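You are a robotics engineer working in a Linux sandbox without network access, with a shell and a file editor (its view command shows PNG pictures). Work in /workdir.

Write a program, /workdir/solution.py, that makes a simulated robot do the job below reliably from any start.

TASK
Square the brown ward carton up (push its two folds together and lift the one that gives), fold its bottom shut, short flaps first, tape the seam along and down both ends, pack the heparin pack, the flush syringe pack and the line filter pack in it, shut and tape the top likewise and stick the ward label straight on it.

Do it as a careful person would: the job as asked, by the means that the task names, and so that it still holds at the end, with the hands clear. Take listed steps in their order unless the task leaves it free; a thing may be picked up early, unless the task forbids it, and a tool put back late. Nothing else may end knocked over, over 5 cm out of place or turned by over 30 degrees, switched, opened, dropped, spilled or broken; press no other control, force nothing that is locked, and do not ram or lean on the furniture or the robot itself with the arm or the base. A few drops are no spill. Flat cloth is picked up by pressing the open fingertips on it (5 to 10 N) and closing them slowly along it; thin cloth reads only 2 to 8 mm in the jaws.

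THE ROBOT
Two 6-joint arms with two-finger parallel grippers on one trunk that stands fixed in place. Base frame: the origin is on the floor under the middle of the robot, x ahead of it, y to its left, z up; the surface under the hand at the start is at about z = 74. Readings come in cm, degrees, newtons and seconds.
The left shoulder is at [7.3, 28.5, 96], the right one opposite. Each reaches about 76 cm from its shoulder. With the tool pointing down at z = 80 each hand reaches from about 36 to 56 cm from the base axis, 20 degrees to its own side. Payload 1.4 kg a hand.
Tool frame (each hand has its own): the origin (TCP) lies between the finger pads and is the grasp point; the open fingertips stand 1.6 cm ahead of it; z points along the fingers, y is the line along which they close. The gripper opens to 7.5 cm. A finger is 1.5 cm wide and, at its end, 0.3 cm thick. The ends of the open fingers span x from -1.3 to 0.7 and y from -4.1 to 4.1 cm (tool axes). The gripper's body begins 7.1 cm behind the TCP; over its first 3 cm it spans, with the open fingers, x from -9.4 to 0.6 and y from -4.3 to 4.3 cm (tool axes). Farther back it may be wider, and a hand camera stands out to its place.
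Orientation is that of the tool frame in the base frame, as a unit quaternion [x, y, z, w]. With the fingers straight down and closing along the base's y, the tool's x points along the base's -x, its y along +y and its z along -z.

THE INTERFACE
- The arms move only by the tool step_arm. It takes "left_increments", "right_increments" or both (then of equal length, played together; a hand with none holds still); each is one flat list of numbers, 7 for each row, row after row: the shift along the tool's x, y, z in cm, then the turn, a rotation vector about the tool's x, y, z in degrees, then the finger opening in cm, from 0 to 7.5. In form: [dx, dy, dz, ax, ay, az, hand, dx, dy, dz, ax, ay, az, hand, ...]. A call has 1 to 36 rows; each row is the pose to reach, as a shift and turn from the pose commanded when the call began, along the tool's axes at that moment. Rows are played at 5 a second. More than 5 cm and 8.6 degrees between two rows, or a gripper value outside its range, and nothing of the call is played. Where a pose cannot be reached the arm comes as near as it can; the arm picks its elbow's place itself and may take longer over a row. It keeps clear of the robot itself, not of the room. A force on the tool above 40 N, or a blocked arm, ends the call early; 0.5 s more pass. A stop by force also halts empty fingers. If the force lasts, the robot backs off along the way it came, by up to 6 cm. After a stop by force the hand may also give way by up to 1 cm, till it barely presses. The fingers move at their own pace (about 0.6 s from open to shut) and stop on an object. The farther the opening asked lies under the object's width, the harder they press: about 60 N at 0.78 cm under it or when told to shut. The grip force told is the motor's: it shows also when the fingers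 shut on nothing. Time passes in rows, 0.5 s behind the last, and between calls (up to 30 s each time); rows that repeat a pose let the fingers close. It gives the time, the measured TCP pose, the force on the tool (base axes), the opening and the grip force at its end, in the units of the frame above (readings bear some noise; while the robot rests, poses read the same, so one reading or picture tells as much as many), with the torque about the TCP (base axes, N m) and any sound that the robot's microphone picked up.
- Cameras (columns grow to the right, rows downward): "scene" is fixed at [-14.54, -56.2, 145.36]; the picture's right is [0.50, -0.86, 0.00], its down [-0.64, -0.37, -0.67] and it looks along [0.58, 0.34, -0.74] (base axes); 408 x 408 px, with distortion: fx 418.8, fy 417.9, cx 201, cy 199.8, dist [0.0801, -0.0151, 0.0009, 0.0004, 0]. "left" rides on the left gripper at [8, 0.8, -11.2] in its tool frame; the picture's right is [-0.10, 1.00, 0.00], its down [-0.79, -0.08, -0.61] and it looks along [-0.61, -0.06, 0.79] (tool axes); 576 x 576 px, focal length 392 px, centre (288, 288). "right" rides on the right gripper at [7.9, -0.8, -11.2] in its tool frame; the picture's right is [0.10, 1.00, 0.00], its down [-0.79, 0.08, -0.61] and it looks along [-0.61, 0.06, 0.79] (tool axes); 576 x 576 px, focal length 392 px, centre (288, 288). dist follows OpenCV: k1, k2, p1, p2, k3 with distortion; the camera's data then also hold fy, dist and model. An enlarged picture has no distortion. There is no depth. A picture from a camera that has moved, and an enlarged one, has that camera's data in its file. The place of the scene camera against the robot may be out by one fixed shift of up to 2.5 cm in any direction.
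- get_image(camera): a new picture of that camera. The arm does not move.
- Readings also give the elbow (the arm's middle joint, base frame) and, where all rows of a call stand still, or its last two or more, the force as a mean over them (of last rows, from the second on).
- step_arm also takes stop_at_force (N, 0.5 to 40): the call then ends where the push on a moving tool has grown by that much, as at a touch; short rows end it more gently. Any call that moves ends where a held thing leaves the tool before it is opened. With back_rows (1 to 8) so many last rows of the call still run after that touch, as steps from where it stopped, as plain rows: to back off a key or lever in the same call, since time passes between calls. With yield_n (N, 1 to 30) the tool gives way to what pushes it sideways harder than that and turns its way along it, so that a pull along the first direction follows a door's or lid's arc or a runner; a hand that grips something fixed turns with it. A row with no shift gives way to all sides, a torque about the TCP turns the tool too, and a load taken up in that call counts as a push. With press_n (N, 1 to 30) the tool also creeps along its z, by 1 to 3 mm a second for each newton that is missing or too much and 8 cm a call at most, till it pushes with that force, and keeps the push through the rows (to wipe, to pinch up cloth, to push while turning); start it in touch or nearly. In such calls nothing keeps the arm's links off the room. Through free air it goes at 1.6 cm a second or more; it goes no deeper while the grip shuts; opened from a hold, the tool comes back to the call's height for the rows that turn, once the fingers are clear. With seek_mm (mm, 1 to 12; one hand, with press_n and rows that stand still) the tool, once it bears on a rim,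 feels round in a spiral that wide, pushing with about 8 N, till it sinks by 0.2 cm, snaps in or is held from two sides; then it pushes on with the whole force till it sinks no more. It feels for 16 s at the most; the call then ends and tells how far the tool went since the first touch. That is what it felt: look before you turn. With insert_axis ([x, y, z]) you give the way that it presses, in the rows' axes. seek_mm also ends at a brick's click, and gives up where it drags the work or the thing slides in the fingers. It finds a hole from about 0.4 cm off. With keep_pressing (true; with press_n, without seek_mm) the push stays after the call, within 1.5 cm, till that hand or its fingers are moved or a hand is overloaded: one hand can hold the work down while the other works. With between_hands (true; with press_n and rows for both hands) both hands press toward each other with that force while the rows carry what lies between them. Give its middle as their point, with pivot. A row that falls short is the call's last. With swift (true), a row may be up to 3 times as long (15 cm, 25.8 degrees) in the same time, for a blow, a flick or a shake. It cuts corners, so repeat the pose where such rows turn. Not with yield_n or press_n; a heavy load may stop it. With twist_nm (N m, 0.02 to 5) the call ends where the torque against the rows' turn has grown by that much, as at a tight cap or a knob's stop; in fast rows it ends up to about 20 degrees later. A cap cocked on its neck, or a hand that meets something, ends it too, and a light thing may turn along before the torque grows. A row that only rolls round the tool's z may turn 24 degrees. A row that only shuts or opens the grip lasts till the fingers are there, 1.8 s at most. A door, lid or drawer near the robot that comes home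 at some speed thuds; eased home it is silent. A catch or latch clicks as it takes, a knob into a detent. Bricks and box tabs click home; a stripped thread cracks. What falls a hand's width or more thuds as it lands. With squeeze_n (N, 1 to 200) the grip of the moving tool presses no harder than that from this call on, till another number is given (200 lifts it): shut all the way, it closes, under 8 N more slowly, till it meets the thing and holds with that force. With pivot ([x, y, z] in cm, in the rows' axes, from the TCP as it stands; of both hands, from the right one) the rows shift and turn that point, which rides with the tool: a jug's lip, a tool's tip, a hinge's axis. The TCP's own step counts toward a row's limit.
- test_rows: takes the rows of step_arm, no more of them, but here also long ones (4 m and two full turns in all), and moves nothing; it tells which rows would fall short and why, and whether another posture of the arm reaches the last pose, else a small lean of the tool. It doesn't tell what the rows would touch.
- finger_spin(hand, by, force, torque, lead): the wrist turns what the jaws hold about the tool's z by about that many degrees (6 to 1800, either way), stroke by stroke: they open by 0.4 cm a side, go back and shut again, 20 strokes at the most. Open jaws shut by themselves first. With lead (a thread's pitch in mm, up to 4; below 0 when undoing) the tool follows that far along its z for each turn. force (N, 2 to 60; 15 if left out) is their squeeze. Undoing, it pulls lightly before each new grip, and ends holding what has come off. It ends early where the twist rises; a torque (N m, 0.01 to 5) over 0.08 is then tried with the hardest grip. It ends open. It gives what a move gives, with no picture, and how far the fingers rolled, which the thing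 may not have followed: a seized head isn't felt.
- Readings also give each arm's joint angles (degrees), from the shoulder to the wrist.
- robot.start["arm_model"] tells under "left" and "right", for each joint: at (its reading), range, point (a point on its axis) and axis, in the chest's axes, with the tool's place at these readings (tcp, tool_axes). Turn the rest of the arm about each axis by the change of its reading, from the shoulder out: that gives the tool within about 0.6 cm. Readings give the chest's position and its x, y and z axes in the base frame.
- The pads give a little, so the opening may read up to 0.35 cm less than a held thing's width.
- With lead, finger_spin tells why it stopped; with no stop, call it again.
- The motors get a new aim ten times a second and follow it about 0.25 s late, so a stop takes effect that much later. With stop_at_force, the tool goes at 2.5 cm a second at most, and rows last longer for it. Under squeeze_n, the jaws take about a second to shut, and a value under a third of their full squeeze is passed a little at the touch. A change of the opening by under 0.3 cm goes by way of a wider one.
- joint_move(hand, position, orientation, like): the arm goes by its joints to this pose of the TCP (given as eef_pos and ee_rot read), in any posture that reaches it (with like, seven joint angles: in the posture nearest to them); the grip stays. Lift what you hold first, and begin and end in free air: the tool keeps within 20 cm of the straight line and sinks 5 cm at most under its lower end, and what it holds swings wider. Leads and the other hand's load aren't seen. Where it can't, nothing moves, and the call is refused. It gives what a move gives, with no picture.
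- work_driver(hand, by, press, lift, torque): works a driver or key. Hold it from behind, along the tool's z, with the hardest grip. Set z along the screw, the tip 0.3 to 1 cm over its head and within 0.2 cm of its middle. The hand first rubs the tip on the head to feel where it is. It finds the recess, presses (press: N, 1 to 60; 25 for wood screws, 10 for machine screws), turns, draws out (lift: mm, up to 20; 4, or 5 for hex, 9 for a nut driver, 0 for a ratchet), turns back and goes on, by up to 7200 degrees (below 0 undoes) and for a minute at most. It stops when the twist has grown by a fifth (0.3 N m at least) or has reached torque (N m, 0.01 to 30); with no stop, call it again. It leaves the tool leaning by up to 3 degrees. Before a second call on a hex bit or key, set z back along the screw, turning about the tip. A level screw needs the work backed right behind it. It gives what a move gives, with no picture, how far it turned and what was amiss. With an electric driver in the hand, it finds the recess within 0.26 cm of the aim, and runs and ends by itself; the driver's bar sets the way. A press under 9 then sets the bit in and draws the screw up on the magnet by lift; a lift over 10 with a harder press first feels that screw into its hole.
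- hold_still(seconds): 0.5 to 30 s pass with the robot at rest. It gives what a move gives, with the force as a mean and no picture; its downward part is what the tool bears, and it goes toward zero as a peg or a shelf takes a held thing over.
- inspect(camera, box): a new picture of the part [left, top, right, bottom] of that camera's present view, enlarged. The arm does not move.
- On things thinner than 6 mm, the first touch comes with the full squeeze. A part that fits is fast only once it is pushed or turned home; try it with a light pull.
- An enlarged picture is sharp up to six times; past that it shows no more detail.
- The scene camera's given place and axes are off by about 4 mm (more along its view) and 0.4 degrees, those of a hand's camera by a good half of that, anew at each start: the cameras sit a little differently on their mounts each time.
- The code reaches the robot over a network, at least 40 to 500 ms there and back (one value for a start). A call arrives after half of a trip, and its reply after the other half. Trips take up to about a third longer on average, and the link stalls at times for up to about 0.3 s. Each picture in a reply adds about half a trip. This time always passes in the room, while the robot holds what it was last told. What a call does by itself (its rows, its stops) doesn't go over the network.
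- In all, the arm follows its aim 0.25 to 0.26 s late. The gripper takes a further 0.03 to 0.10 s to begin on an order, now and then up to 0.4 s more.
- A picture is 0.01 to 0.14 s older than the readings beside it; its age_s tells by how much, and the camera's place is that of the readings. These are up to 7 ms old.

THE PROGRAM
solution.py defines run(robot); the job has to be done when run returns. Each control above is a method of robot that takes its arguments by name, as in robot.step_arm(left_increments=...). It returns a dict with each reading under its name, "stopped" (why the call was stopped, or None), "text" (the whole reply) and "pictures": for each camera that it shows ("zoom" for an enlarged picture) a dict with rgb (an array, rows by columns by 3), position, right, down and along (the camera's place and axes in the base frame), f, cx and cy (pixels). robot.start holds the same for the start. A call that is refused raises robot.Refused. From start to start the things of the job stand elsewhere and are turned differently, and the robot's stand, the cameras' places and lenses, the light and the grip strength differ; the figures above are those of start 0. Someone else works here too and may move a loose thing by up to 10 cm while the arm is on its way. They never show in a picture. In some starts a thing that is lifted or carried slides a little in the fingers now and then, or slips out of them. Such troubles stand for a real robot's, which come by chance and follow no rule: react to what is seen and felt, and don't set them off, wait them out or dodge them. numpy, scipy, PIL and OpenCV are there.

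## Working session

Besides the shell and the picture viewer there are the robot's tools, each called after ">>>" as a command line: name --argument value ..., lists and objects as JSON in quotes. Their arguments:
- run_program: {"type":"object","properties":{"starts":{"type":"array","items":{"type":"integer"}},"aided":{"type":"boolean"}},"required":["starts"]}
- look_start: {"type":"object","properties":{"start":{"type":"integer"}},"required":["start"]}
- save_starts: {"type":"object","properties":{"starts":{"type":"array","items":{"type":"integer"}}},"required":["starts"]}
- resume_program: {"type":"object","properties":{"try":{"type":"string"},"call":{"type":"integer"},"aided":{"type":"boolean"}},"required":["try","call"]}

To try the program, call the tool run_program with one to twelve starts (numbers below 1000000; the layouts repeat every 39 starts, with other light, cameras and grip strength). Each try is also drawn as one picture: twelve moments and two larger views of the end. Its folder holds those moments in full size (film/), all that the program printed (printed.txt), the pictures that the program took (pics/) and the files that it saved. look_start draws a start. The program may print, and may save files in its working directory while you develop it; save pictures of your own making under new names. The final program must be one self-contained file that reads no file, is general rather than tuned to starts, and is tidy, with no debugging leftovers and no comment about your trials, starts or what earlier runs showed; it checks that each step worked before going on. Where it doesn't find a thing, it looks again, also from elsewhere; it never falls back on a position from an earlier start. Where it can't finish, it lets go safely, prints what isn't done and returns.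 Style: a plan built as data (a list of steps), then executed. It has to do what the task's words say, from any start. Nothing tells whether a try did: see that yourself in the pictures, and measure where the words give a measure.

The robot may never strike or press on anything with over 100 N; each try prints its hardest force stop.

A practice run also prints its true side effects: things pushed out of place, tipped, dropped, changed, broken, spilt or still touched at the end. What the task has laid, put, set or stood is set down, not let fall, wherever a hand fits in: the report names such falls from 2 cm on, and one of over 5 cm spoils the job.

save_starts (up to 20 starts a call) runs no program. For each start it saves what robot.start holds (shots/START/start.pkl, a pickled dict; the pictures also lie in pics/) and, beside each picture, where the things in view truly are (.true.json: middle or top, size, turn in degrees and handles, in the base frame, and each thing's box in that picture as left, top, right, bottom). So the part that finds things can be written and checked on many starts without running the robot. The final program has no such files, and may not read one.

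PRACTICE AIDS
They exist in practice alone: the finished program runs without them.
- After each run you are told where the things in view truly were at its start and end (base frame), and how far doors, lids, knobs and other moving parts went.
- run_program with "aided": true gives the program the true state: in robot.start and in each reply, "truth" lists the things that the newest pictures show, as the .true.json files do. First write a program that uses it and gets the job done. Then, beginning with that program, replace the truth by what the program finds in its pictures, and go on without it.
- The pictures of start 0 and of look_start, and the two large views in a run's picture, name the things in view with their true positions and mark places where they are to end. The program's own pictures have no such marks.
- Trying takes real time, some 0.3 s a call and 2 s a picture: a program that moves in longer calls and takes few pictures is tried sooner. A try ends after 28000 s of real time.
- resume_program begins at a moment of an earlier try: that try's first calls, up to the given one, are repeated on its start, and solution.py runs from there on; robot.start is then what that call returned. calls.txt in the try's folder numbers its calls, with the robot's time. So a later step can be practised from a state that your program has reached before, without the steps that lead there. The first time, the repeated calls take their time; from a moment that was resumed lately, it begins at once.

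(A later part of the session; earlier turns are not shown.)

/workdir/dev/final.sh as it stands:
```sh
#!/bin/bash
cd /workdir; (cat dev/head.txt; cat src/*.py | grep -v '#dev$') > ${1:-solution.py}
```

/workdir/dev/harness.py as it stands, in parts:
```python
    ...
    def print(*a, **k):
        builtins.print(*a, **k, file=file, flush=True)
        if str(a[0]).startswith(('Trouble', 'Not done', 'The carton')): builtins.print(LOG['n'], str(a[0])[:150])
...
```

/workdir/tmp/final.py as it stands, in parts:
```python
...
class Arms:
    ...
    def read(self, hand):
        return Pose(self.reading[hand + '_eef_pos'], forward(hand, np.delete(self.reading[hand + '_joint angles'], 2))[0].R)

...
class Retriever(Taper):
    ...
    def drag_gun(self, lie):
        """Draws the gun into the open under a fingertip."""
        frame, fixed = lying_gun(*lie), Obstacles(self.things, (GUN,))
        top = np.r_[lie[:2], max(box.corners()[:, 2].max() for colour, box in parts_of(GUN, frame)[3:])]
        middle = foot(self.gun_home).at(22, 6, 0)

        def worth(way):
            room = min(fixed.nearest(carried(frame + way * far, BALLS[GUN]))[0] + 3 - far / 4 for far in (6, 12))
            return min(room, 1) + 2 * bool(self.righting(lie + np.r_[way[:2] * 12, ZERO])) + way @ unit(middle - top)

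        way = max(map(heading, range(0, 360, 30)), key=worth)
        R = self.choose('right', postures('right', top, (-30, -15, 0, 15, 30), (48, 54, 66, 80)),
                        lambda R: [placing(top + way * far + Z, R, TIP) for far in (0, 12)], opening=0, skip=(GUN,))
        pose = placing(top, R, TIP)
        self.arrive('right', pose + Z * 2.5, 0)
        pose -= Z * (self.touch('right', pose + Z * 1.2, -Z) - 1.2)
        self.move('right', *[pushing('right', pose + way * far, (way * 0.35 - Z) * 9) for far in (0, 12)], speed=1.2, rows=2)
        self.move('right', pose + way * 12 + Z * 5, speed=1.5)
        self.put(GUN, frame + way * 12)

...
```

```bash
cd /workdir && export OMP_NUM_THREADS=1 && sed -i 's/for colour, box in parts_of(GUN, frame)\[3:\]/for _, box in parts_of(GUN, frame)[3:]/' src/j_upright.py && dev/final.sh tmp/final.py && grep -n "frame = self.carton.frame  #dev" -B12 -A14 src/*.py | cut -c1-170; sed -n 1,37p dev/harness.py | cut -c1-220; sed -n 60,100p dev/harness.py | cut -c1-200; cat dev/mk.sh; python3 - <<'E'
import ast
tree=ast.parse(open('/workdir/tmp/final.py').read())
defs={n.name for n in ast.walk(tree) if isinstance(n,ast.FunctionDef)}|{n.attr for n in ast.walk(tree) if isinstance(n,ast.Attribute) and isinstance(n.ctx,ast.Store)}
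for c in ast.walk(tree):
    if isinstance(c,ast.ClassDef):
        for s in c.body:
            if isinstance(s,ast.Assign): defs|={n.id for t in s.targets for n in ast.walk(t) if isinstance(n,ast.Name)}
print({n.attr for n in ast.walk(tree) if isinstance(n,ast.Attribute) and isinstance(n.value,ast.Name) and n.value.id in('self','job') and n.attr not in defs})
E
(cat tmp/final.py dev/harness.py > tmp/final_h.py; (SOL=tmp/final_h.py timeout 100 python3 dev/dry.py 3 > tmp/dry3.txt 2>&1 &) ; SOL=tmp/final_h.py timeout 100 python3 dev/dry.py 0 2>&1 | tail -5 | cut -c1-400; tail -3 tmp/dry3.txt | cut -c1-400)
```

```text
src/i_fold.py-137-                self.straighten(site)
src/i_fold.py-138-            self.work_flap(wall, 37, self.twist)
src/i_fold.py-139-
src/i_fold.py-140-    def presses(self, hand, spots):
src/i_fold.py-141-        """Poses, with their costs, in which a hand's shut fingertips stand just over one of these spots of the carton."""
src/i_fold.py-142-        frame = self.carton.frame
src/i_fold.py-143-        return [(cost + 0.15 * k, placing(frame.at(spot) + Z * 1.2, R, TIP)) for k, spot in enumerate(spots)
src/i_fold.py-144-                for cost, R in postures(hand, frame.p, np.arange(-60, 31, 10) * SIDE[hand], range(20, 71, 10), range(-90, 91, 30))]
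src/i_fold.py-145-
src/i_fold.py-146-    def hold_down(self, hand, spots, force, **options):
src/i_fold.py-147-        """A hand's shut fingertips press on the carton, at one of these spots. Returns their pose."""
src/i_fold.py-148-        pose = self.choose(hand, self.presses(hand, spots), lambda pose: [pose], opening=0, enough=1.5, **options) - Z * 1.2
src/i_fold.py:149:        frame = self.carton.frame  #dev
src/i_fold.py-150-        print('   hold', frame.local(pose.at(TIP)), frame.R.T @ pose.R[:, 2], self.gauge(hand, 0, **options)([pose + Z * 1.2]))  #dev
src/i_fold.py-151-        self.travel(hand, pose + Z * 2.5 - pose.R[:, 2] * 1.5, 0)
src/i_fold.py-152-        self.settle(hand, tries=1)
src/i_fold.py-153-        self.move(hand, pose + Z * 0.5, speed=0.8)
src/i_fold.py-154-        with suppress(Trouble):
src/i_fold.py-155-            self.move(hand, pushing(hand, pose, force), speed=0.8)
src/i_fold.py-156-        return pose
src/i_fold.py-157-
src/i_fold.py-158-    def let_go(self, hand, pose):
src/i_fold.py-159-        self.move(hand, pose + Z, pose + Z * 2.5 - pose.R[:, 2] * 3, speed=1.2)


# ---- development harness
import pickle, base64, time, traceback
from copy import deepcopy
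np.set_printoptions(precision=2, suppress=True, linewidth=190)
KNOWN = ['t:', 'chest', 'stops so far', 'stopped in'] + [h + k for h in SIDE for k in ('_eef', '_ee_rot', '_ft_', '_gripper_w', '_finger_f', '_joint a', '_elbow', '_mean f', ' joints allow')]
LOG = dict(n=0, T={}, fresh=[], views=[], step='')
def note(r):
    if r.get('truth') is not None: LOG['fresh'] = []
    for t in r.get('truth') or []:
        k = t['name'].replace('brown ward carton ', ''); LOG['T'][k] = t; LOG['fresh'].append(k)
_call, _look = Arms.call, Eyes.look
def call(self, name, **kw):
    LOG['n'] += 1; r = _call(self, name, **kw); note(r); LOG['last'] = r
    if name == 'test_rows':
        if 'other arm' in r['text']: print('  ? refused', LOG['n'], [f.name for f in traceback.extract_stack()][-5:-2])
    elif name not in ('get_image', 'inspect'):
        extra = [l[:170] for l in r['text'].split('\n') if not any(l.startswith(p) for p in KNOWN)]
        if extra: print('  !', LOG['n'], extra)
        if 'other arm' in r['text']:
            A, L = (arm_balls(h, self.read(h), self.width(h)) for h in ('right', 'left')); G = cdist(A[:, :3], L[:, :3]) - A[:, None, 3] - L[None, :, 3]
            i, j = np.unravel_index(G.argmin(), G.shape); print('  ! gap', round(G.min(), 1), i, j, [r[h + '_joint angles'] for h in ('right', 'left')])
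    return r
def look(self, *hands):
    out = []
    for h in hands:
        out += _look(self, h); p = LOG['last']['pictures'][h]; P = self.read(h); O = self.pose(OTHER[h])
        LOG['views'].append(dict(n=LOG['n'], step=str(LOG['step']), job=(dict(self.places), self.carton and (self.carton.values, self.carton.height)), hand=h, pic={k: v for k, v in p.items() if k != 'rgb'}, read=(P.p, P.
                                 cal=(self.calibration.offset.copy(), self.calibration.doubt.copy()), T=dict(LOG['T']), fresh=list(LOG['fresh']), tables=deepcopy(self.tables)))
    pickle.dump(LOG['views'], open('views.pkl', 'wb'))
    return out
Arms.call, Eyes.look = call, look
def truth(*tag):
    T = LOG['T']; c = T.get('brown ward carton', {}) if 'brown ward carton' in LOG['fresh'] else {}
    print(f"#{LOG['n']}", *tag, *([c['centre'], c['yaw'], c['tilt']] if c else []), ' '.join(f"{''.join(w[0] for w in k.split())}={t['now']:.0f}" for k, t in sorted(T.items()) if 'now' in t and k in LOG['fresh'] and k !=

    state = {k: v for k, v in job.__dict__.items() if k not in ('robot', 'reading')}
    def plain(o):
        if isinstance(o, (Pose, Box, Desk, Carton, Calibration)): return ('@', type(o).__name__, plain(o.__dict__))
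        if isinstance(o, dict): return {k: plain(v) for k, v in o.items()}
        if isinstance(o, (tuple, list)): return type(o)(plain(v) for v in o)
        return o
    pickle.dump((plain(state), LOG['T']), open(f"state_{LOG['n']:03d}_{name}.pkl", 'wb'))
def restore(job, blob):
    def rich(o):
        if isinstance(o, tuple) and len(o) == 3 and isinstance(o[0], str) and o[0] == '@':
            x = object.__new__(globals()[o[1]]); x.__dict__.update(rich(o[2])); return x
        if isinstance(o, dict): return {k: rich(v) for k, v in o.items()}
        if isinstance(o, (tuple, list)): return type(o)(rich(v) for v in o)
        return o
    state, LOG['T'] = pickle.loads(base64.b64decode(blob)); job.__dict__.update(rich(state))
RESUME = None
LAST = 99
import builtins
def begin(job):
    global print
    file = open('log.txt', 'w')
    def print(*a, **k):
        builtins.print(*a, **k, file=file, flush=True)
        if str(a[0]).startswith(('Trouble', 'Not done', 'The carton')): builtins.print(LOG['n'], str(a[0])[:150])
    note(job.robot.start)
    if RESUME and job.robot.start.get('t', 0) > 5: restore(job, RESUME[2]); LOG['n'] = RESUME[0]; return RESUME[1]
    return 0
def where(e): print('TROUBLE', LOG['n'], type(e).__name__, [f'{f.name}:{f.lineno}' for f in traceback.extract_tb(e.__traceback__)][1:])
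def ended(job, k, t): print(f"== {k} {PLAN[k][1]} #{LOG['n']} {time.time() - t:.0f}s cpu {time.process_time():.0f}", check(job) if k == 0 else ''); snapshot(job, k + 1)

def label_miss(job, hand):
    t = LOG['T'].get('ward label'); return t and (job.pose(hand).local(t['centre']).round(1), t['yaw'], t['tilt'])
def label_on(job):
    if not all(k in LOG['T'] for k in ('ward label', 'left wall', 'right wall')): return ''
    T = LOG['T']; t = T['ward label']; a, b = np.array(T['left wall']['centre']), np.array(T['right wall']['centre']); B = level(*(a + b)[:2] / 2, TABLE + ON_BOTTOM, bearing(a - b))
    return 'true', B.local(t['centre']).round(1), round(wrap(t['yaw'] - B.yaw)), t['tilt'], t.get('foot_top_z'), 'ward label' in LOG['fresh']
#!/bin/bash
cd /workdir; cat src/*.py dev/harness.py "$@" > solution.py; python3 -m py_compile solution.py
set()
  File "/workdir/dev/dry.py", line 46, in <module>
    try: getattr(f.job,name)(*a)
         ~~~~~~~~~~~~~~~~~~~^^^^
  File "<string>", line 7, in survey
KeyError: 'red tape gun'
         ~~~~~~~~~~~~~~~~~~~^^^^
  File "<string>", line 8, in survey
KeyError: 'carton leaflet'
```

```bash
cd /workdir && dev/final.sh && python3 -c "import solution; print(len(solution.PLAN))" && cp solution.py old/sol_103.py
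```

```text
19
```

>>> run_program --starts '[1131,1132,1133,1134,1135,1136,1137,1138,1139,1140,1141,1142]' --aided false

```text
start 1131: the program ran to its end; ended at 1586 s after 715 calls; force stops 0; side effects: none; picture: runs/103_start1131/film.png
truly, at the start (base frame, cm): brown ward carton middle [37.5, -28.8, 74.2], turned -164.0 degrees; heparin pack middle [34.0, 0.5, 76.1], turned -114.0 degrees; brown ward carton inside top [36.2, -24.3, 81.8], turned -164.0 degrees; flush syringe pack middle [45.1, -2.9, 75.8], turned 50.0 degrees; line filter pack middle [53.1, -7.5, 76.0], turned -124.0 degrees; ward label middle [61.2, -15.2, 81.5], turned -102.0 degrees; brown ward carton back wall middle [23.1, -32.9, 75.1], turned to 178.0 degrees (shut 90.0, open 0.0); brown ward carton back bottom flap middle [20.6, -24.1, 75.1], turned to 0.0 degrees (shut 90.0, open 0.0); brown ward carton front bottom flap middle [35.0, -20.0, 74.2], turned to 0.0 degrees (shut 90.0, open 0.0); brown ward carton left bottom flap middle [38.5, -19.4, 74.8], turned to 0.0 degrees (shut 90.0, open 0.0); brown ward carton left wall middle [40.9, -27.8, 74.8], turned to 2.0 degrees (shut 90.0, open 0.0); brown ward carton back top flap middle [25.6, -41.7, 75.1], turned to 0.0 degrees (shut 90.0, open 0.0); brown ward carton front top flap middle [40.0, -37.6, 74.2], turned to 0.0 degrees (shut 90.0, open 0.0); brown ward carton left top flap middle [43.3, -36.2, 74.8], turned to 0.0 degrees (shut 90.0, open 0.0); carton leaflet middle [53.3, -52.2, 87.3], turned -132.0 degrees; label feeder middle [63.8, -15.8, 77.7], turned -102.0 degrees
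truly, at the end (base frame, cm): brown ward carton middle [51.7, -16.9, 79.5], turned -58.0 degrees; ward label middle [47.4, -19.3, 85.0], turned -150.0 degrees; red tape gun middle [6.6, -60.5, 76.9], turned -36.0 degrees; blue band vial middle [-6.9, -68.1, 77.5], turned -165.0 degrees; brown ward carton back wall middle [38.6, -25.0, 79.5], turned to 90.2 degrees (shut 90.0, open 0.0); green band vial middle [-1.4, -73.6, 77.5], turned -125.0 degrees; yellow band vial middle [-12.4, -62.6, 77.5], turned -105.0 degrees; brown ward carton back top flap middle [41.8, -23.0, 84.8], turned to 90.3 degrees (shut 90.0, open 0.0); brown ward carton left wall middle [39.3, -11.4, 79.5], turned to 89.8 degrees (shut 90.0, open 0.0); carton leaflet middle [53.3, -52.2, 87.3], turned -132.0 degrees; brown ward carton right top flap middle [49.0, -27.2, 84.4], turned to 90.0 degrees (shut 90.0, open 0.0); brown ward carton left top flap middle [41.3, -14.6, 84.4], turned to 90.0 degrees (shut 90.0, open 0.0); brown ward carton right wall middle [51.0, -30.4, 79.5], turned to 89.8 degrees (shut 90.0, open 0.0)
truly, parts that move: brown ward carton back wall turns from 90 (shut) to 0 (open) degrees: 178 at the start, 45 to 178 on the way, 90.2 at the end; brown ward carton back bottom flap turns from 90 (shut) to 0 (open) degrees: 0 at the start, 0 to 90.4 on the way, 90 at the end; brown ward carton front bottom flap turns from 90 (shut) to 0 (open) degrees: 0 at the start, 0 to 90.4 on the way, 90 at the end; brown ward carton left bottom flap turns from 90 (shut) to 0 (open) degrees: 0 at the start, -46.3 to 150.8 on the way, 89.7 at the end; brown ward carton left wall turns from 90 (shut) to 0 (open) degrees: 2 at the start, 2 to 135 on the way, 89.8 at the end; brown ward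 carton back top flap turns from 90 (shut) to 0 (open) degrees: 0 at the start, -0.8 to 90.5 on the way, 90.3 at the end; brown ward carton front top flap turns from 90 (shut) to 0 (open) degrees: 0 at the start, -2.6 to 90.5 on the way, 90.3 at the end; brown ward carton left top flap turns from 90 (shut) to 0 (open) degrees: 0 at the start, 0 to 135.4 on the way, 90 at the end
The carton is packed, taped and labelled.

start 1132: the program ran to its end; ended at 1567 s after 785 calls; force stops 0; side effects: none; picture: runs/103_start1132/film.png
truly, at the start (base frame, cm): brown ward carton middle [43.0, -26.1, 74.2], turned -142.0 degrees; heparin pack middle [46.0, -3.5, 76.1], turned 29.0 degrees; brown ward carton inside top [40.1, -22.3, 81.8], turned -142.0 degrees; flush syringe pack middle [58.2, -8.7, 75.8], turned -10.0 degrees; line filter pack middle [66.9, -1.1, 76.0], turned 161.0 degrees; ward label middle [74.9, -19.0, 81.5], turned -150.0 degrees; brown ward carton back bottom flap middle [25.6, -28.0, 75.1], turned to 0.0 degrees (shut 90.0, open 0.0); brown ward carton back wall middle [31.1, -35.2, 75.1], turned to 178.0 degrees (shut 90.0, open 0.0); brown ward carton right wall middle [28.3, -37.4, 74.4], turned to 2.0 degrees (shut 90.0, open 0.0); brown ward carton front bottom flap middle [37.4, -18.8, 74.2], turned to 0.0 degrees (shut 90.0, open 0.0); brown ward carton back top flap middle [36.7, -42.5, 75.1], turned to 0.0 degrees (shut 90.0, open 0.0); brown ward carton right top flap middle [33.7, -44.3, 74.4], turned to -0.0 degrees (shut 90.0, open 0.0); brown ward carton left bottom flap middle [40.5, -17.0, 74.8], turned to 0.0 degrees (shut 90.0, open 0.0); brown ward carton left wall middle [45.8, -23.9, 74.8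], turned to 2.0 degrees (shut 90.0, open 0.0); brown ward carton front top flap middle [48.6, -33.3, 74.2], turned to 0.0 degrees (shut 90.0, open 0.0); brown ward carton left top flap middle [51.1, -30.9, 74.8], turned to 0.0 degrees (shut 90.0, open 0.0)
truly, at the end (base frame, cm): brown ward carton middle [49.8, -18.1, 79.5], turned -54.0 degrees; ward label middle [41.0, -23.8, 85.0], turned -144.0 degrees; red tape gun middle [15.2, -57.4, 76.9], turned -15.0 degrees; brown ward carton back wall middle [37.3, -27.1, 79.5], turned to 90.3 degrees (shut 90.0, open 0.0); yellow band vial middle [-1.8, -66.1, 77.5], turned -105.0 degrees; brown ward carton back top flap middle [40.4, -24.9, 84.8], turned to 90.3 degrees (shut 90.0, open 0.0); blue band vial middle [3.7, -71.6, 77.5], turned -165.0 degrees; green band vial middle [9.3, -77.1, 77.5], turned -125.0 degrees; brown ward carton right top flap middle [47.8, -28.6, 84.4], turned to 90.0 degrees (shut 90.0, open 0.0); brown ward carton left top flap middle [39.3, -16.6, 84.4], turned to 90.0 degrees (shut 90.0, open 0.0); brown ward carton right wall middle [50.1, -31.7, 79.5], turned to 89.7 degrees (shut 90.0, open 0.0); brown ward carton front top flap middle [46.7, -20.3, 84.8], turned to 90.2 degrees (shut 90.0, open 0.0); brown ward carton left wall middle [37.0, -13.5, 79.5], turned to 89.7 degrees (shut 90.0, open 0.0); carton leaflet middle [56.6, -58.0, 87.3], turned -132.0 degrees
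truly, parts that move: brown ward carton back bottom flap turns from 90 (shut) to 0 (open) degrees: 0 at the start, -0.5 to 90.3 on the way, 90 at the end; brown ward carton back wall turns from 90 (shut) to 0 (open) degrees: 178 at the start, 45 to 178 on the way, 90.3 at the end; brown ward carton right wall turns from 90 (shut) to 0 (open) degrees: 2 at the start, 2 to 135 on the way, 89.7 at the end; brown ward carton front bottom flap turns from 90 (shut) to 0 (open) degrees: 0 at the start, 0 to 90.4 on the way, 90 at the end; brown ward carton back top flap turns from 90 (shut) to 0 (open) degrees: 0 at the start, -0.5 to 90.4 on the way, 90.3 at the end; brown ward carton right top flap turns from 90 (shut) to 0 (open) degrees: -0 at the start, -0 to 137.7 on the way, 90 at the end; brown ward carton left bottom flap turns from 90 (shut) to 0 (open) degrees: 0 at the start, -45 to 151.7 on the way, 89.7 at the end; brown ward carton left wall turns from 90 (shut) to 0 (open) degrees: 2 at the start, 2 to 135 on the way, 89.7 at the end
Trouble while trying to square the carton up: the left hand felt nothing where it should have touched
Trouble while trying to pack the flush syringe pack: stopped in row 8 (right hand): the held thing left the tool; the commanded pose is now the measured one
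The carton is packed, taped and labelled.

start 1133: the program ran to its end; ended at 1539 s after 746 calls; force stops 0; side effects: none; picture: runs/103_start1133/film.png
truly, at the start (base frame, cm): brown ward carton middle [36.2, -20.7, 74.2], turned -135.0 degrees; heparin pack middle [48.9, 7.8, 76.1], turned 30.0 degrees; brown ward carton inside top [32.9, -17.3, 81.8], turned -135.0 degrees; flush syringe pack middle [65.5, -4.3, 75.8], turned 54.0 degrees; line filter pack middle [64.4, -23.6, 76.0], turned -12.0 degrees; ward label middle [70.1, -10.8, 81.5], turned -135.0 degrees; brown ward carton back top flap middle [32.1, -37.7, 75.1], turned to 0.0 degrees (shut 90.0, open 0.0); brown ward carton back wall middle [25.6, -31.3, 75.1], turned to 178.0 degrees (shut 90.0, open 0.0); brown ward carton front top flap middle [42.7, -27.1, 74.2], turned to 0.0 degrees (shut 90.0, open 0.0); brown ward carton left top flap middle [44.9, -24.4, 74.8], turned to 0.0 degrees (shut 90.0, open 0.0); brown ward carton back bottom flap middle [19.1, -24.8, 75.1], turned to 0.0 degrees (shut 90.0, open 0.0); brown ward carton left wall middle [38.7, -18.2, 74.8], turned to 2.0 degrees (shut 90.0, open 0.0); brown ward carton left bottom flap middle [32.5, -12.0, 74.8], turned to 0.0 degrees (shut 90.0, open 0.0); brown ward carton front bottom flap middle [29.7, -14.2, 74.2], turned to 0.0 degrees (shut 90.0, open 0.0); red tape gun middle [9.5, -52.1, 76.9], turned -35.0 degrees; carton leaflet middle [59.1, -54.2, 87.3], turned -135.0 degrees
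truly, at the end (base frame, cm): brown ward carton middle [49.2, -19.0, 79.5], turned -57.0 degrees; ward label middle [40.1, -23.6, 85.0], turned -147.0 degrees; red tape gun middle [9.0, -50.8, 76.9], turned -39.0 degrees; brown ward carton back wall middle [36.4, -27.4, 79.5], turned to 90.2 degrees (shut 90.0, open 0.0); brown ward carton back top flap middle [39.5, -25.3, 84.8], turned to 90.3 degrees (shut 90.0, open 0.0); blue band vial middle [0.2, -68.1, 77.5], turned -165.0 degrees; yellow band vial middle [-5.3, -62.6, 77.5], turned -105.0 degrees; green band vial middle [5.7, -73.6, 77.5], turned -125.0 degrees; red band vial middle [-10.8, -57.1, 77.5], turned -145.0 degrees; brown ward carton right top flap middle [46.8, -29.4, 84.4], turned to 90.0 degrees (shut 90.0, open 0.0); brown ward carton left top flap middle [38.8, -17.1, 84.4], turned to 90.0 degrees (shut 90.0, open 0.0); brown ward carton right wall middle [48.9, -32.6, 79.5], turned to 89.8 degrees (shut 90.0, open 0.0); brown ward carton front top flap middle [46.0, -21.1, 84.8], turned to 90.2 degrees (shut 90.0, open 0.0); brown ward carton left wall middle [36.7, -13.9, 79.5], turned to 89.8 degrees (shut 90.0, open 0.0)
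truly, parts that move: brown ward carton back top flap turns from 90 (shut) to 0 (open) degrees: 0 at the start, -2 to 90.4 on the way, 90.3 at the end; brown ward carton back wall turns from 90 (shut) to 0 (open) degrees: 178 at the start, 45 to 178 on the way, 90.2 at the end; brown ward carton front top flap turns from 90 (shut) to 0 (open) degrees: 0 at the start, -0.8 to 90.4 on the way, 90.2 at the end; brown ward carton left top flap turns from 90 (shut) to 0 (open) degrees: 0 at the start, 0 to 135.4 on the way, 90 at the end; brown ward carton back bottom flap turns from 90 (shut) to 0 (open) degrees: 0 at the start, -1.5 to 90.4 on the way, 90 at the end; brown ward carton left wall turns from 90 (shut) to 0 (open) degrees: 2 at the start, 2 to 135 on the way, 89.8 at the end; brown ward carton left bottom flap turns from 90 (shut) to 0 (open) degrees: 0 at the start, -45.3 to 146 on the way, 89.7 at the end; brown ward carton front bottom flap turns from 90 (shut) to 0 (open) degrees: 0 at the start, -0.6 to 90.4 on the way, 90 at the end
The carton is packed, taped and labelled.

start 1134: the program ran to its end; ended at 1521 s after 718 calls; force stops 0; side effects: none; picture: runs/103_start1134/film.png
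truly, at the start (base frame, cm): brown ward carton middle [39.6, -34.7, 74.2], turned -131.0 degrees; heparin pack middle [51.6, 4.5, 76.1], turned -145.0 degrees; brown ward carton inside top [36.0, -31.7, 81.8], turned -131.0 degrees; flush syringe pack middle [52.7, -17.6, 75.8], turned 173.0 degrees; line filter pack middle [58.8, -29.7, 76.0], turned -33.0 degrees; ward label middle [71.8, -20.6, 81.5], turned -169.0 degrees; brown ward carton front bottom flap middle [32.7, -28.8, 74.2], turned to 0.0 degrees (shut 90.0, open 0.0); brown ward carton back bottom flap middle [22.8, -40.1, 75.1], turned to 0.0 degrees (shut 90.0, open 0.0); brown ward carton left bottom flap middle [35.3, -26.4, 74.8], turned to 0.0 degrees (shut 90.0, open 0.0); brown ward carton right bottom flap middle [20.8, -43.0, 74.4], turned to -0.0 degrees (shut 90.0, open 0.0); brown ward carton back wall middle [29.7, -46.1, 75.1], turned to 178.0 degrees (shut 90.0, open 0.0); brown ward carton left wall middle [41.9, -32.1, 74.8], turned to 2.0 degrees (shut 90.0, open 0.0); brown ward carton right wall middle [27.4, -48.7, 74.4], turned to 2.0 degrees (shut 90.0, open 0.0); brown ward carton front top flap middle [46.5, -40.7, 74.2], turned to 0.0 degrees (shut 90.0, open 0.0); brown ward carton left top flap middle [48.5, -37.8, 74.8], turned to 0.0 degrees (shut 90.0, open 0.0); brown ward carton back top flap middle [36.6, -52.0, 75.1], turned to 0.0 degrees (shut 90.0, open 0.0)
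truly, at the end (base frame, cm): brown ward carton middle [48.4, -18.7, 79.5], turned -56.0 degrees; ward label middle [44.6, -20.8, 85.0], turned -147.0 degrees; red tape gun middle [17.3, -62.9, 76.9], turned -15.0 degrees; brown ward carton back wall middle [35.7, -27.3, 79.5], turned to 90.2 degrees (shut 90.0, open 0.0); brown ward carton back top flap middle [38.9, -25.2, 84.8], turned to 90.1 degrees (shut 90.0, open 0.0); brown ward carton right top flap middle [46.2, -29.1, 84.4], turned to 89.9 degrees (shut 90.0, open 0.0); yellow band vial middle [-5.3, -69.6, 77.5], turned -105.0 degrees; red band vial middle [-10.8, -64.1, 77.5], turned -145.0 degrees; blue band vial middle [0.2, -75.2, 77.5], turned -165.0 degrees; brown ward carton left top flap middle [38.0, -16.9, 84.4], turned to 89.9 degrees (shut 90.0, open 0.0); brown ward carton front top flap middle [45.3, -20.8, 84.8], turned to 90.3 degrees (shut 90.0, open 0.0); green band vial middle [5.7, -80.7, 77.5], turned -125.0 degrees; brown ward carton left wall middle [35.8, -13.7, 79.5], turned to 89.8 degrees (shut 90.0, open 0.0)
truly, parts that move: brown ward carton front bottom flap turns from 90 (shut) to 0 (open) degrees: 0 at the start, 0 to 90.4 on the way, 90 at the end; brown ward carton back bottom flap turns from 90 (shut) to 0 (open) degrees: 0 at the start, -0.6 to 90.3 on the way, 90 at the end; brown ward carton left bottom flap turns from 90 (shut) to 0 (open) degrees: 0 at the start, -45.5 to 149.8 on the way, 89.7 at the end; brown ward carton right bottom flap turns from 90 (shut) to 0 (open) degrees: -0 at the start, -0 to 150.6 on the way, 89.7 at the end; brown ward carton back wall turns from 90 (shut) to 0 (open) degrees: 178 at the start, 45 to 178 on the way, 90.2 at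 the end; brown ward carton left wall turns from 90 (shut) to 0 (open) degrees: 2 at the start, 2 to 135 on the way, 89.8 at the end; brown ward carton right wall turns from 90 (shut) to 0 (open) degrees: 2 at the start, 2 to 135 on the way, 89.8 at the end; brown ward carton front top flap turns from 90 (shut) to 0 (open) degrees: 0 at the start, -1.3 to 90.4 on the way, 90.3 at the end
The carton is packed, taped and labelled.

start 1135: the program ran to its end; ended at 1524 s after 751 calls; force stops 0; side effects: none; picture: runs/103_start1135/film.png
truly, at the start (base frame, cm): brown ward carton middle [36.5, -16.7, 74.2], turned -132.0 degrees; heparin pack middle [41.7, 6.1, 76.1], turned -56.0 degrees; brown ward carton inside top [33.0, -13.5, 81.8], turned -132.0 degrees; flush syringe pack middle [57.6, 3.6, 75.8], turned 30.0 degrees; line filter pack middle [61.0, -12.5, 76.0], turned -48.0 degrees; ward label middle [69.7, -1.9, 81.5], turned -142.0 degrees; brown ward carton back wall middle [26.5, -27.8, 75.1], turned to 178.0 degrees (shut 90.0, open 0.0); brown ward carton back top flap middle [33.2, -33.9, 75.1], turned to 0.0 degrees (shut 90.0, open 0.0); brown ward carton left wall middle [38.9, -14.1, 74.8], turned to 2.0 degrees (shut 90.0, open 0.0); brown ward carton back bottom flap middle [19.7, -21.6, 75.1], turned to 0.0 degrees (shut 90.0, open 0.0); brown ward carton front top flap middle [43.3, -22.8, 74.2], turned to 0.0 degrees (shut 90.0, open 0.0); brown ward carton front bottom flap middle [29.8, -10.5, 74.2], turned to 0.0 degrees (shut 90.0, open 0.0); brown ward carton left top flap middle [45.4, -19.9, 74.8], turned to 0.0 degrees (shut 90.0, open 0.0); brown ward carton left bottom flap middle [32.4, -8.2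, 74.8], turned to 0.0 degrees (shut 90.0, open 0.0); carton leaflet middle [60.8, -38.6, 87.3], turned -133.0 degrees; red tape gun middle [13.4, -49.9, 76.9], turned -58.0 degrees
truly, at the end (base frame, cm): brown ward carton middle [45.8, -13.2, 79.5], turned -58.0 degrees; ward label middle [37.5, -18.6, 85.0], turned -147.0 degrees; red tape gun middle [13.5, -51.8, 76.9], turned -45.0 degrees; blue band vial middle [0.2, -61.0, 77.5], turned -165.0 degrees; green band vial middle [5.7, -66.5, 77.5], turned -125.0 degrees; yellow band vial middle [-5.3, -55.5, 77.5], turned -105.0 degrees; red band vial middle [-10.8, -50.0, 77.5], turned -145.0 degrees; brown ward carton back wall middle [32.8, -21.4, 79.5], turned to 90.3 degrees (shut 90.0, open 0.0); brown ward carton back top flap middle [36.1, -19.4, 84.8], turned to 90.3 degrees (shut 90.0, open 0.0); brown ward carton right top flap middle [43.2, -23.5, 84.4], turned to 90.0 degrees (shut 90.0, open 0.0); brown ward carton left wall middle [33.4, -7.8, 79.5], turned to 89.7 degrees (shut 90.0, open 0.0); brown ward carton right wall middle [45.3, -26.8, 79.5], turned to 89.7 degrees (shut 90.0, open 0.0); brown ward carton left top flap middle [35.4, -11.1, 84.4], turned to 90.0 degrees (shut 90.0, open 0.0); brown ward carton front top flap middle [42.6, -15.2, 84.8], turned to 90.2 degrees (shut 90.0, open 0.0)
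truly, parts that move: brown ward carton back wall turns from 90 (shut) to 0 (open) degrees: 178 at the start, 45 to 178 on the way, 90.3 at the end; brown ward carton back top flap turns from 90 (shut) to 0 (open) degrees: 0 at the start, -2.4 to 90.5 on the way, 90.3 at the end; brown ward carton left wall turns from 90 (shut) to 0 (open) degrees: 2 at the start, 2 to 135 on the way, 89.7 at the end; brown ward carton back bottom flap turns from 90 (shut) to 0 (open) degrees: 0 at the start, -2.4 to 90.6 on the way, 90 at the end; brown ward carton front top flap turns from 90 (shut) to 0 (open) degrees: 0 at the start, -2.1 to 90.5 on the way, 90.2 at the end; brown ward carton front bottom flap turns from 90 (shut) to 0 (open) degrees: 0 at the start, -0.6 to 90.6 on the way, 90 at the end; brown ward carton left top flap turns from 90 (shut) to 0 (open) degrees: 0 at the start, -2.2 to 135.5 on the way, 90 at the end; brown ward carton left bottom flap turns from 90 (shut) to 0 (open) degrees: 0 at the start, -45.9 to 149.7 on the way, 89.7 at the end
The carton is packed, taped and labelled.

start 1136: the program ran to its end; ended at 1598 s after 760 calls; force stops 0; side effects: none; picture: runs/103_start1136/film.png
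truly, at the start (base frame, cm): brown ward carton middle [40.4, -26.3, 74.2], turned -158.0 degrees; heparin pack middle [51.6, 2.1, 76.1], turned -4.0 degrees; brown ward carton inside top [38.6, -21.9, 81.8], turned -158.0 degrees; flush syringe pack middle [58.4, -9.7, 75.8], turned 42.0 degrees; line filter pack middle [64.0, -29.1, 76.0], turned 167.0 degrees; ward label middle [72.2, -12.1, 81.5], turned -127.0 degrees; brown ward carton back top flap middle [30.0, -40.4, 75.1], turned to 0.0 degrees (shut 90.0, open 0.0); brown ward carton back wall middle [26.5, -32.0, 75.1], turned to 178.0 degrees (shut 90.0, open 0.0); brown ward carton front top flap middle [43.8, -34.7, 74.2], turned to 0.0 degrees (shut 90.0, open 0.0); brown ward carton left top flap middle [46.9, -33.0, 74.8], turned to 0.0 degrees (shut 90.0, open 0.0); brown ward carton left wall middle [43.6, -25.0, 74.8], turned to 2.0 degrees (shut 90.0, open 0.0); brown ward carton back bottom flap middle [23.0, -23.6, 75.1], turned to 0.0 degrees (shut 90.0, open 0.0); brown ward carton right bottom flap middle [19.9, -25.3, 74.4], turned to -0.0 degrees (shut 90.0, open 0.0); brown ward carton front bottom flap middle [36.9, -17.8, 74.2], turned to 0.0 degrees (shut 90.0, open 0.0); brown ward carton left bottom flap middle [40.3, -16.9, 74.8], turned to 0.0 degrees (shut 90.0, open 0.0); red tape gun middle [16.7, -63.1, 76.9], turned -47.0 degrees
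truly, at the end (base frame, cm): brown ward carton middle [52.5, -17.7, 79.5], turned -53.0 degrees; ward label middle [44.0, -23.6, 85.0], turned -145.0 degrees; red tape gun middle [16.6, -63.0, 76.9], turned -45.0 degrees; yellow band vial middle [-1.8, -66.1, 77.5], turned -105.0 degrees; blue band vial middle [3.7, -71.6, 77.5], turned -165.0 degrees; brown ward carton back wall middle [40.4, -27.1, 79.5], turned to 90.3 degrees (shut 90.0, open 0.0); green band vial middle [9.2, -77.1, 77.5], turned -125.0 degrees; brown ward carton back top flap middle [43.4, -24.8, 84.8], turned to 90.1 degrees (shut 90.0, open 0.0); brown ward carton right top flap middle [50.9, -28.3, 84.4], turned to 89.8 degrees (shut 90.0, open 0.0); brown ward carton left top flap middle [42.0, -16.6, 84.4], turned to 89.8 degrees (shut 90.0, open 0.0); brown ward carton right wall middle [53.2, -31.3, 79.5], turned to 89.7 degrees (shut 90.0, open 0.0)
truly, parts that move: brown ward carton back top flap turns from 90 (shut) to 0 (open) degrees: 0 at the start, -1.4 to 90.4 on the way, 90.1 at the end; brown ward carton back wall turns from 90 (shut) to 0 (open) degrees: 178 at the start, 45 to 178 on the way, 90.3 at the end; brown ward carton front top flap turns from 90 (shut) to 0 (open) degrees: 0 at the start, -0.3 to 90.4 on the way, 90.1 at the end; brown ward carton left top flap turns from 90 (shut) to 0 (open) degrees: 0 at the start, 0 to 135.5 on the way, 89.8 at the end; brown ward carton left wall turns from 90 (shut) to 0 (open) degrees: 2 at the start, 2 to 135 on the way, 89.7 at the end; brown ward carton back bottom flap turns from 90 (shut) to 0 (open) degrees: 0 at the start, -1.5 to 90.3 on the way, 90 at the end; brown ward carton right bottom flap turns from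 90 (shut) to 0 (open) degrees: -0 at the start, -0.3 to 150.6 on the way, 89.7 at the end; brown ward carton front bottom flap turns from 90 (shut) to 0 (open) degrees: 0 at the start, -0.4 to 90.3 on the way, 90 at the end
Trouble while trying to pack the flush syringe pack: stopped in row 5 (right hand): the held thing left the tool; the commanded pose is now the measured one
Trouble while trying to pack the flush syringe pack: stopped in row 10 (right hand): the held thing left the tool; the commanded pose is now the measured one
The carton is packed, taped and labelled.

start 1137: the program ran to its end; ended at 1629 s after 701 calls; force stops 0; side effects: none; picture: runs/103_start1137/film.png
truly, at the start (base frame, cm): brown ward carton middle [39.7, -24.2, 74.2], turned -135.0 degrees; heparin pack middle [43.3, -4.7, 76.1], turned 165.0 degrees; brown ward carton inside top [36.4, -20.9, 81.8], turned -135.0 degrees; flush syringe pack middle [61.0, -7.2, 75.8], turned -34.0 degrees; line filter pack middle [66.0, -26.0, 76.0], turned 177.0 degrees; ward label middle [73.7, -14.3, 81.5], turned -135.0 degrees; brown ward carton back top flap middle [35.6, -41.2, 75.1], turned to 0.0 degrees (shut 90.0, open 0.0); brown ward carton back wall middle [29.1, -34.8, 75.1], turned to 178.0 degrees (shut 90.0, open 0.0); brown ward carton back bottom flap middle [22.7, -28.3, 75.1], turned to 0.0 degrees (shut 90.0, open 0.0); brown ward carton front top flap middle [46.2, -30.7, 74.2], turned to 0.0 degrees (shut 90.0, open 0.0); brown ward carton left top flap middle [48.4, -27.9, 74.8], turned to 0.0 degrees (shut 90.0, open 0.0); brown ward carton left wall middle [42.2, -21.7, 74.8], turned to 2.0 degrees (shut 90.0, open 0.0); brown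 ward carton left bottom flap middle [36.0, -15.5, 74.8], turned to 0.0 degrees (shut 90.0, open 0.0); brown ward carton front bottom flap middle [33.3, -17.7, 74.2], turned to 0.0 degrees (shut 90.0, open 0.0); red tape gun middle [13.1, -55.7, 76.9], turned -35.0 degrees; carton leaflet middle [62.6, -57.7, 87.3], turned -135.0 degrees
truly, at the end (base frame, cm): brown ward carton middle [51.2, -17.9, 79.5], turned -54.0 degrees; ward label middle [42.6, -24.1, 85.0], turned -145.0 degrees; red tape gun middle [12.9, -55.0, 76.9], turned -36.0 degrees; brown ward carton back wall middle [38.7, -26.9, 79.5], turned to 90.3 degrees (shut 90.0, open 0.0); yellow band vial middle [-1.8, -66.1, 77.5], turned -105.0 degrees; blue band vial middle [3.7, -71.6, 77.5], turned -165.0 degrees; brown ward carton back top flap middle [41.8, -24.7, 84.8], turned to 90.3 degrees (shut 90.0, open 0.0); green band vial middle [9.2, -77.1, 77.5], turned -125.0 degrees; brown ward carton right top flap middle [49.3, -28.4, 84.4], turned to 90.0 degrees (shut 90.0, open 0.0); brown ward carton left top flap middle [40.6, -16.4, 84.4], turned to 90.0 degrees (shut 90.0, open 0.0); brown ward carton right wall middle [51.5, -31.5, 79.5], turned to 89.7 degrees (shut 90.0, open 0.0); brown ward carton front top flap middle [48.1, -20.1, 84.8], turned to 90.1 degrees (shut 90.0, open 0.0); brown ward carton left wall middle [38.4, -13.3, 79.5], turned to 89.7 degrees (shut 90.0, open 0.0)
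truly, parts that move: brown ward carton back top flap turns from 90 (shut) to 0 (open) degrees: 0 at the start, -2.1 to 90.4 on the way, 90.3 at the end; brown ward carton back wall turns from 90 (shut) to 0 (open) degrees: 178 at the start, 45 to 178 on the way, 90.3 at the end; brown ward carton back bottom flap turns from 90 (shut) to 0 (open) degrees: 0 at the start, 0 to 90.3 on the way, 90 at the end; brown ward carton front top flap turns from 90 (shut) to 0 (open) degrees: 0 at the start, -1.7 to 90.4 on the way, 90.1 at the end; brown ward carton left top flap turns from 90 (shut) to 0 (open) degrees: 0 at the start, -2.8 to 135.4 on the way, 90 at the end; brown ward carton left wall turns from 90 (shut) to 0 (open) degrees: 2 at the start, 2 to 135 on the way, 89.7 at the end; brown ward carton left bottom flap turns from 90 (shut) to 0 (open) degrees: 0 at the start, -45.9 to 150.5 on the way, 89.7 at the end; brown ward carton front bottom flap turns from 90 (shut) to 0 (open) degrees: 0 at the start, -0.6 to 90.4 on the way, 90 at the end
The carton is packed, taped and labelled.

start 1138: the program ran to its end; ended at 1631 s after 726 calls; force stops 0; side effects: none; picture: runs/103_start1138/film.png
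truly, at the start (base frame, cm): brown ward carton middle [30.2, -31.4, 74.2], turned -132.0 degrees; heparin pack middle [60.5, -10.8, 76.1], turned -15.0 degrees; brown ward carton inside top [26.7, -28.2, 81.8], turned -132.0 degrees; flush syringe pack middle [50.9, -22.1, 75.8], turned -130.0 degrees; line filter pack middle [44.8, -9.8, 76.0], turned -125.0 degrees; ward label middle [64.2, -26.0, 81.5], turned -162.0 degrees; brown ward carton left wall middle [32.5, -28.8, 74.8], turned to 2.0 degrees (shut 90.0, open 0.0); brown ward carton left bottom flap middle [26.0, -22.9, 74.8], turned to 0.0 degrees (shut 90.0, open 0.0); brown ward carton front bottom flap middle [23.4, -25.3, 74.2], turned to 0.0 degrees (shut 90.0, open 0.0); brown ward carton left top flap middle [39.1, -34.6, 74.8], turned to 0.0 degrees (shut 90.0, open 0.0); brown ward carton front top flap middle [37.0, -37.5, 74.2], turned to 0.0 degrees (shut 90.0, open 0.0); brown ward carton back wall middle [20.2, -42.6, 75.1], turned to 178.0 degrees (shut 90.0, open 0.0); brown ward carton back bottom flap middle [13.4, -36.5, 75.1], turned to 0.0 degrees (shut 90.0, open 0.0); brown ward carton back top flap middle [27.0, -48.6, 75.1], turned to 0.0 degrees (shut 90.0, open 0.0); red tape gun middle [5.8, -60.4, 76.9], turned -23.0 degrees; label feeder middle [65.0, -28.5, 77.7], turned -162.0 degrees
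truly, at the end (base frame, cm): brown ward carton middle [47.9, -20.0, 79.5], turned -59.0 degrees; ward label middle [38.9, -24.8, 85.0], turned -148.0 degrees; red tape gun middle [6.2, -60.4, 76.9], turned -30.0 degrees; brown ward carton back wall middle [34.8, -28.0, 79.5], turned to 90.4 degrees (shut 90.0, open 0.0); brown ward carton back top flap middle [38.0, -26.0, 84.8], turned to 90.3 degrees (shut 90.0, open 0.0); carton leaflet middle [47.6, -66.6, 87.3], turned -126.0 degrees; brown ward carton front top flap middle [44.6, -22.0, 84.8], turned to 90.2 degrees (shut 90.0, open 0.0); blue band vial middle [-3.3, -78.7, 77.5], turned -165.0 degrees; green band vial middle [2.2, -84.2, 77.5], turned -125.0 degrees
truly, parts that move: brown ward carton left wall turns from 90 (shut) to 0 (open) degrees: 2 at the start, 2 to 135 on the way, 89.6 at the end; brown ward carton left bottom flap turns from 90 (shut) to 0 (open) degrees: 0 at the start, -45.1 to 148.8 on the way, 89.7 at the end; brown ward carton front bottom flap turns from 90 (shut) to 0 (open) degrees: 0 at the start, -0.4 to 90.4 on the way, 90 at the end; brown ward carton left top flap turns from 90 (shut) to 0 (open) degrees: 0 at the start, -0.9 to 135.4 on the way, 90 at the end; brown ward carton front top flap turns from 90 (shut) to 0 (open) degrees: 0 at the start, -1.8 to 90.4 on the way, 90.2 at the end; brown ward carton back wall turns from 90 (shut) to 0 (open) degrees: 178 at the start, 45 to 178 on the way, 90.4 at the end; brown ward carton back bottom flap turns from 90 (shut) to 0 (open) degrees: 0 at the start, -1.5 to 90.4 on the way, 90 at the end; brown ward carton back top flap turns from 90 (shut) to 0 (open) degrees: 0 at the start, -1.4 to 90.4 on the way, 90.3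 at the end
The carton is packed, taped and labelled.

start 1139: the program ran to its end; ended at 1509 s after 717 calls; force stops 0; side effects: none; picture: runs/103_start1139/film.png
truly, at the start (base frame, cm): brown ward carton middle [32.7, -17.1, 74.2], turned -135.0 degrees; heparin pack middle [41.2, 4.8, 76.1], turned -132.0 degrees; brown ward carton inside top [29.3, -13.8, 81.8], turned -135.0 degrees; flush syringe pack middle [60.5, 5.6, 75.8], turned -21.0 degrees; line filter pack middle [54.0, -22.4, 76.0], turned -11.0 degrees; ward label middle [66.6, -7.2, 81.5], turned -135.0 degrees; brown ward carton left bottom flap middle [29.0, -8.5, 74.8], turned to 0.0 degrees (shut 90.0, open 0.0); brown ward carton left wall middle [35.1, -14.6, 74.8], turned to 2.0 degrees (shut 90.0, open 0.0); brown ward carton front bottom flap middle [26.2, -10.7, 74.2], turned to 0.0 degrees (shut 90.0, open 0.0); brown ward carton left top flap middle [41.3, -20.8, 74.8], turned to 0.0 degrees (shut 90.0, open 0.0); brown ward carton front top flap middle [39.1, -23.6, 74.2], turned to 0.0 degrees (shut 90.0, open 0.0); brown ward carton back wall middle [22.1, -27.7, 75.1], turned to 178.0 degrees (shut 90.0, open 0.0); brown ward carton back top flap middle [28.5, -34.2, 75.1], turned to 0.0 degrees (shut 90.0, open 0.0); brown ward carton back bottom flap middle [15.6, -21.3, 75.1], turned to 0.0 degrees (shut 90.0, open 0.0); carton leaflet middle [55.5, -50.6, 87.3], turned -135.0 degrees; label feeder middle [68.4, -9.1, 77.7], turned -135.0 degrees
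truly, at the end (base frame, cm): brown ward carton middle [46.9, -16.1, 79.5], turned -55.0 degrees; ward label middle [39.1, -22.0, 85.0], turned -144.0 degrees; red tape gun middle [5.2, -50.3, 76.9], turned -33.0 degrees; brown ward carton back wall middle [34.4, -25.1, 79.5], turned to 90.7 degrees (shut 90.0, open 0.0); brown ward carton back top flap middle [37.6, -22.9, 84.8], turned to 90.3 degrees (shut 90.0, open 0.0); green band vial middle [2.2, -70.1, 77.5], turned -125.0 degrees; brown ward carton right top flap middle [44.9, -26.6, 84.4], turned to 90.0 degrees (shut 90.0, open 0.0); brown ward carton right wall middle [47.1, -29.7, 79.5], turned to 89.3 degrees (shut 90.0, open 0.0); brown ward carton left top flap middle [36.5, -14.5, 84.4], turned to 90.0 degrees (shut 90.0, open 0.0); carton leaflet middle [55.5, -50.6, 87.3], turned -135.0 degrees; brown ward carton front top flap middle [43.8, -18.3, 84.8], turned to 90.2 degrees (shut 90.0, open 0.0); brown ward carton left wall middle [34.2, -11.5, 79.5], turned to 89.3 degrees (shut 90.0, open 0.0)
truly, parts that move: brown ward carton left bottom flap turns from 90 (shut) to 0 (open) degrees: 0 at the start, -45.9 to 147.4 on the way, 89.7 at the end; brown ward carton left wall turns from 90 (shut) to 0 (open) degrees: 2 at the start, 2 to 135 on the way, 89.3 at the end; brown ward carton front bottom flap turns from 90 (shut) to 0 (open) degrees: 0 at the start, -0.4 to 90.4 on the way, 90 at the end; brown ward carton left top flap turns from 90 (shut) to 0 (open) degrees: 0 at the start, -2.6 to 135.4 on the way, 90 at the end; brown ward carton front top flap turns from 90 (shut) to 0 (open) degrees: 0 at the start, -2.1 to 90.4 on the way, 90.2 at the end; brown ward carton back wall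 turns from 90 (shut) to 0 (open) degrees: 178 at the start, 45 to 178 on the way, 90.7 at the end; brown ward carton back top flap turns from 90 (shut) to 0 (open) degrees: 0 at the start, -3 to 90.4 on the way, 90.3 at the end; brown ward carton back bottom flap turns from 90 (shut) to 0 (open) degrees: 0 at the start, -2 to 90.4 on the way, 90 at the end
The carton is packed, taped and labelled.

start 1140: the program ran to its end; ended at 1441 s after 718 calls; force stops 0; side effects: none; picture: runs/103_start1140/film.png
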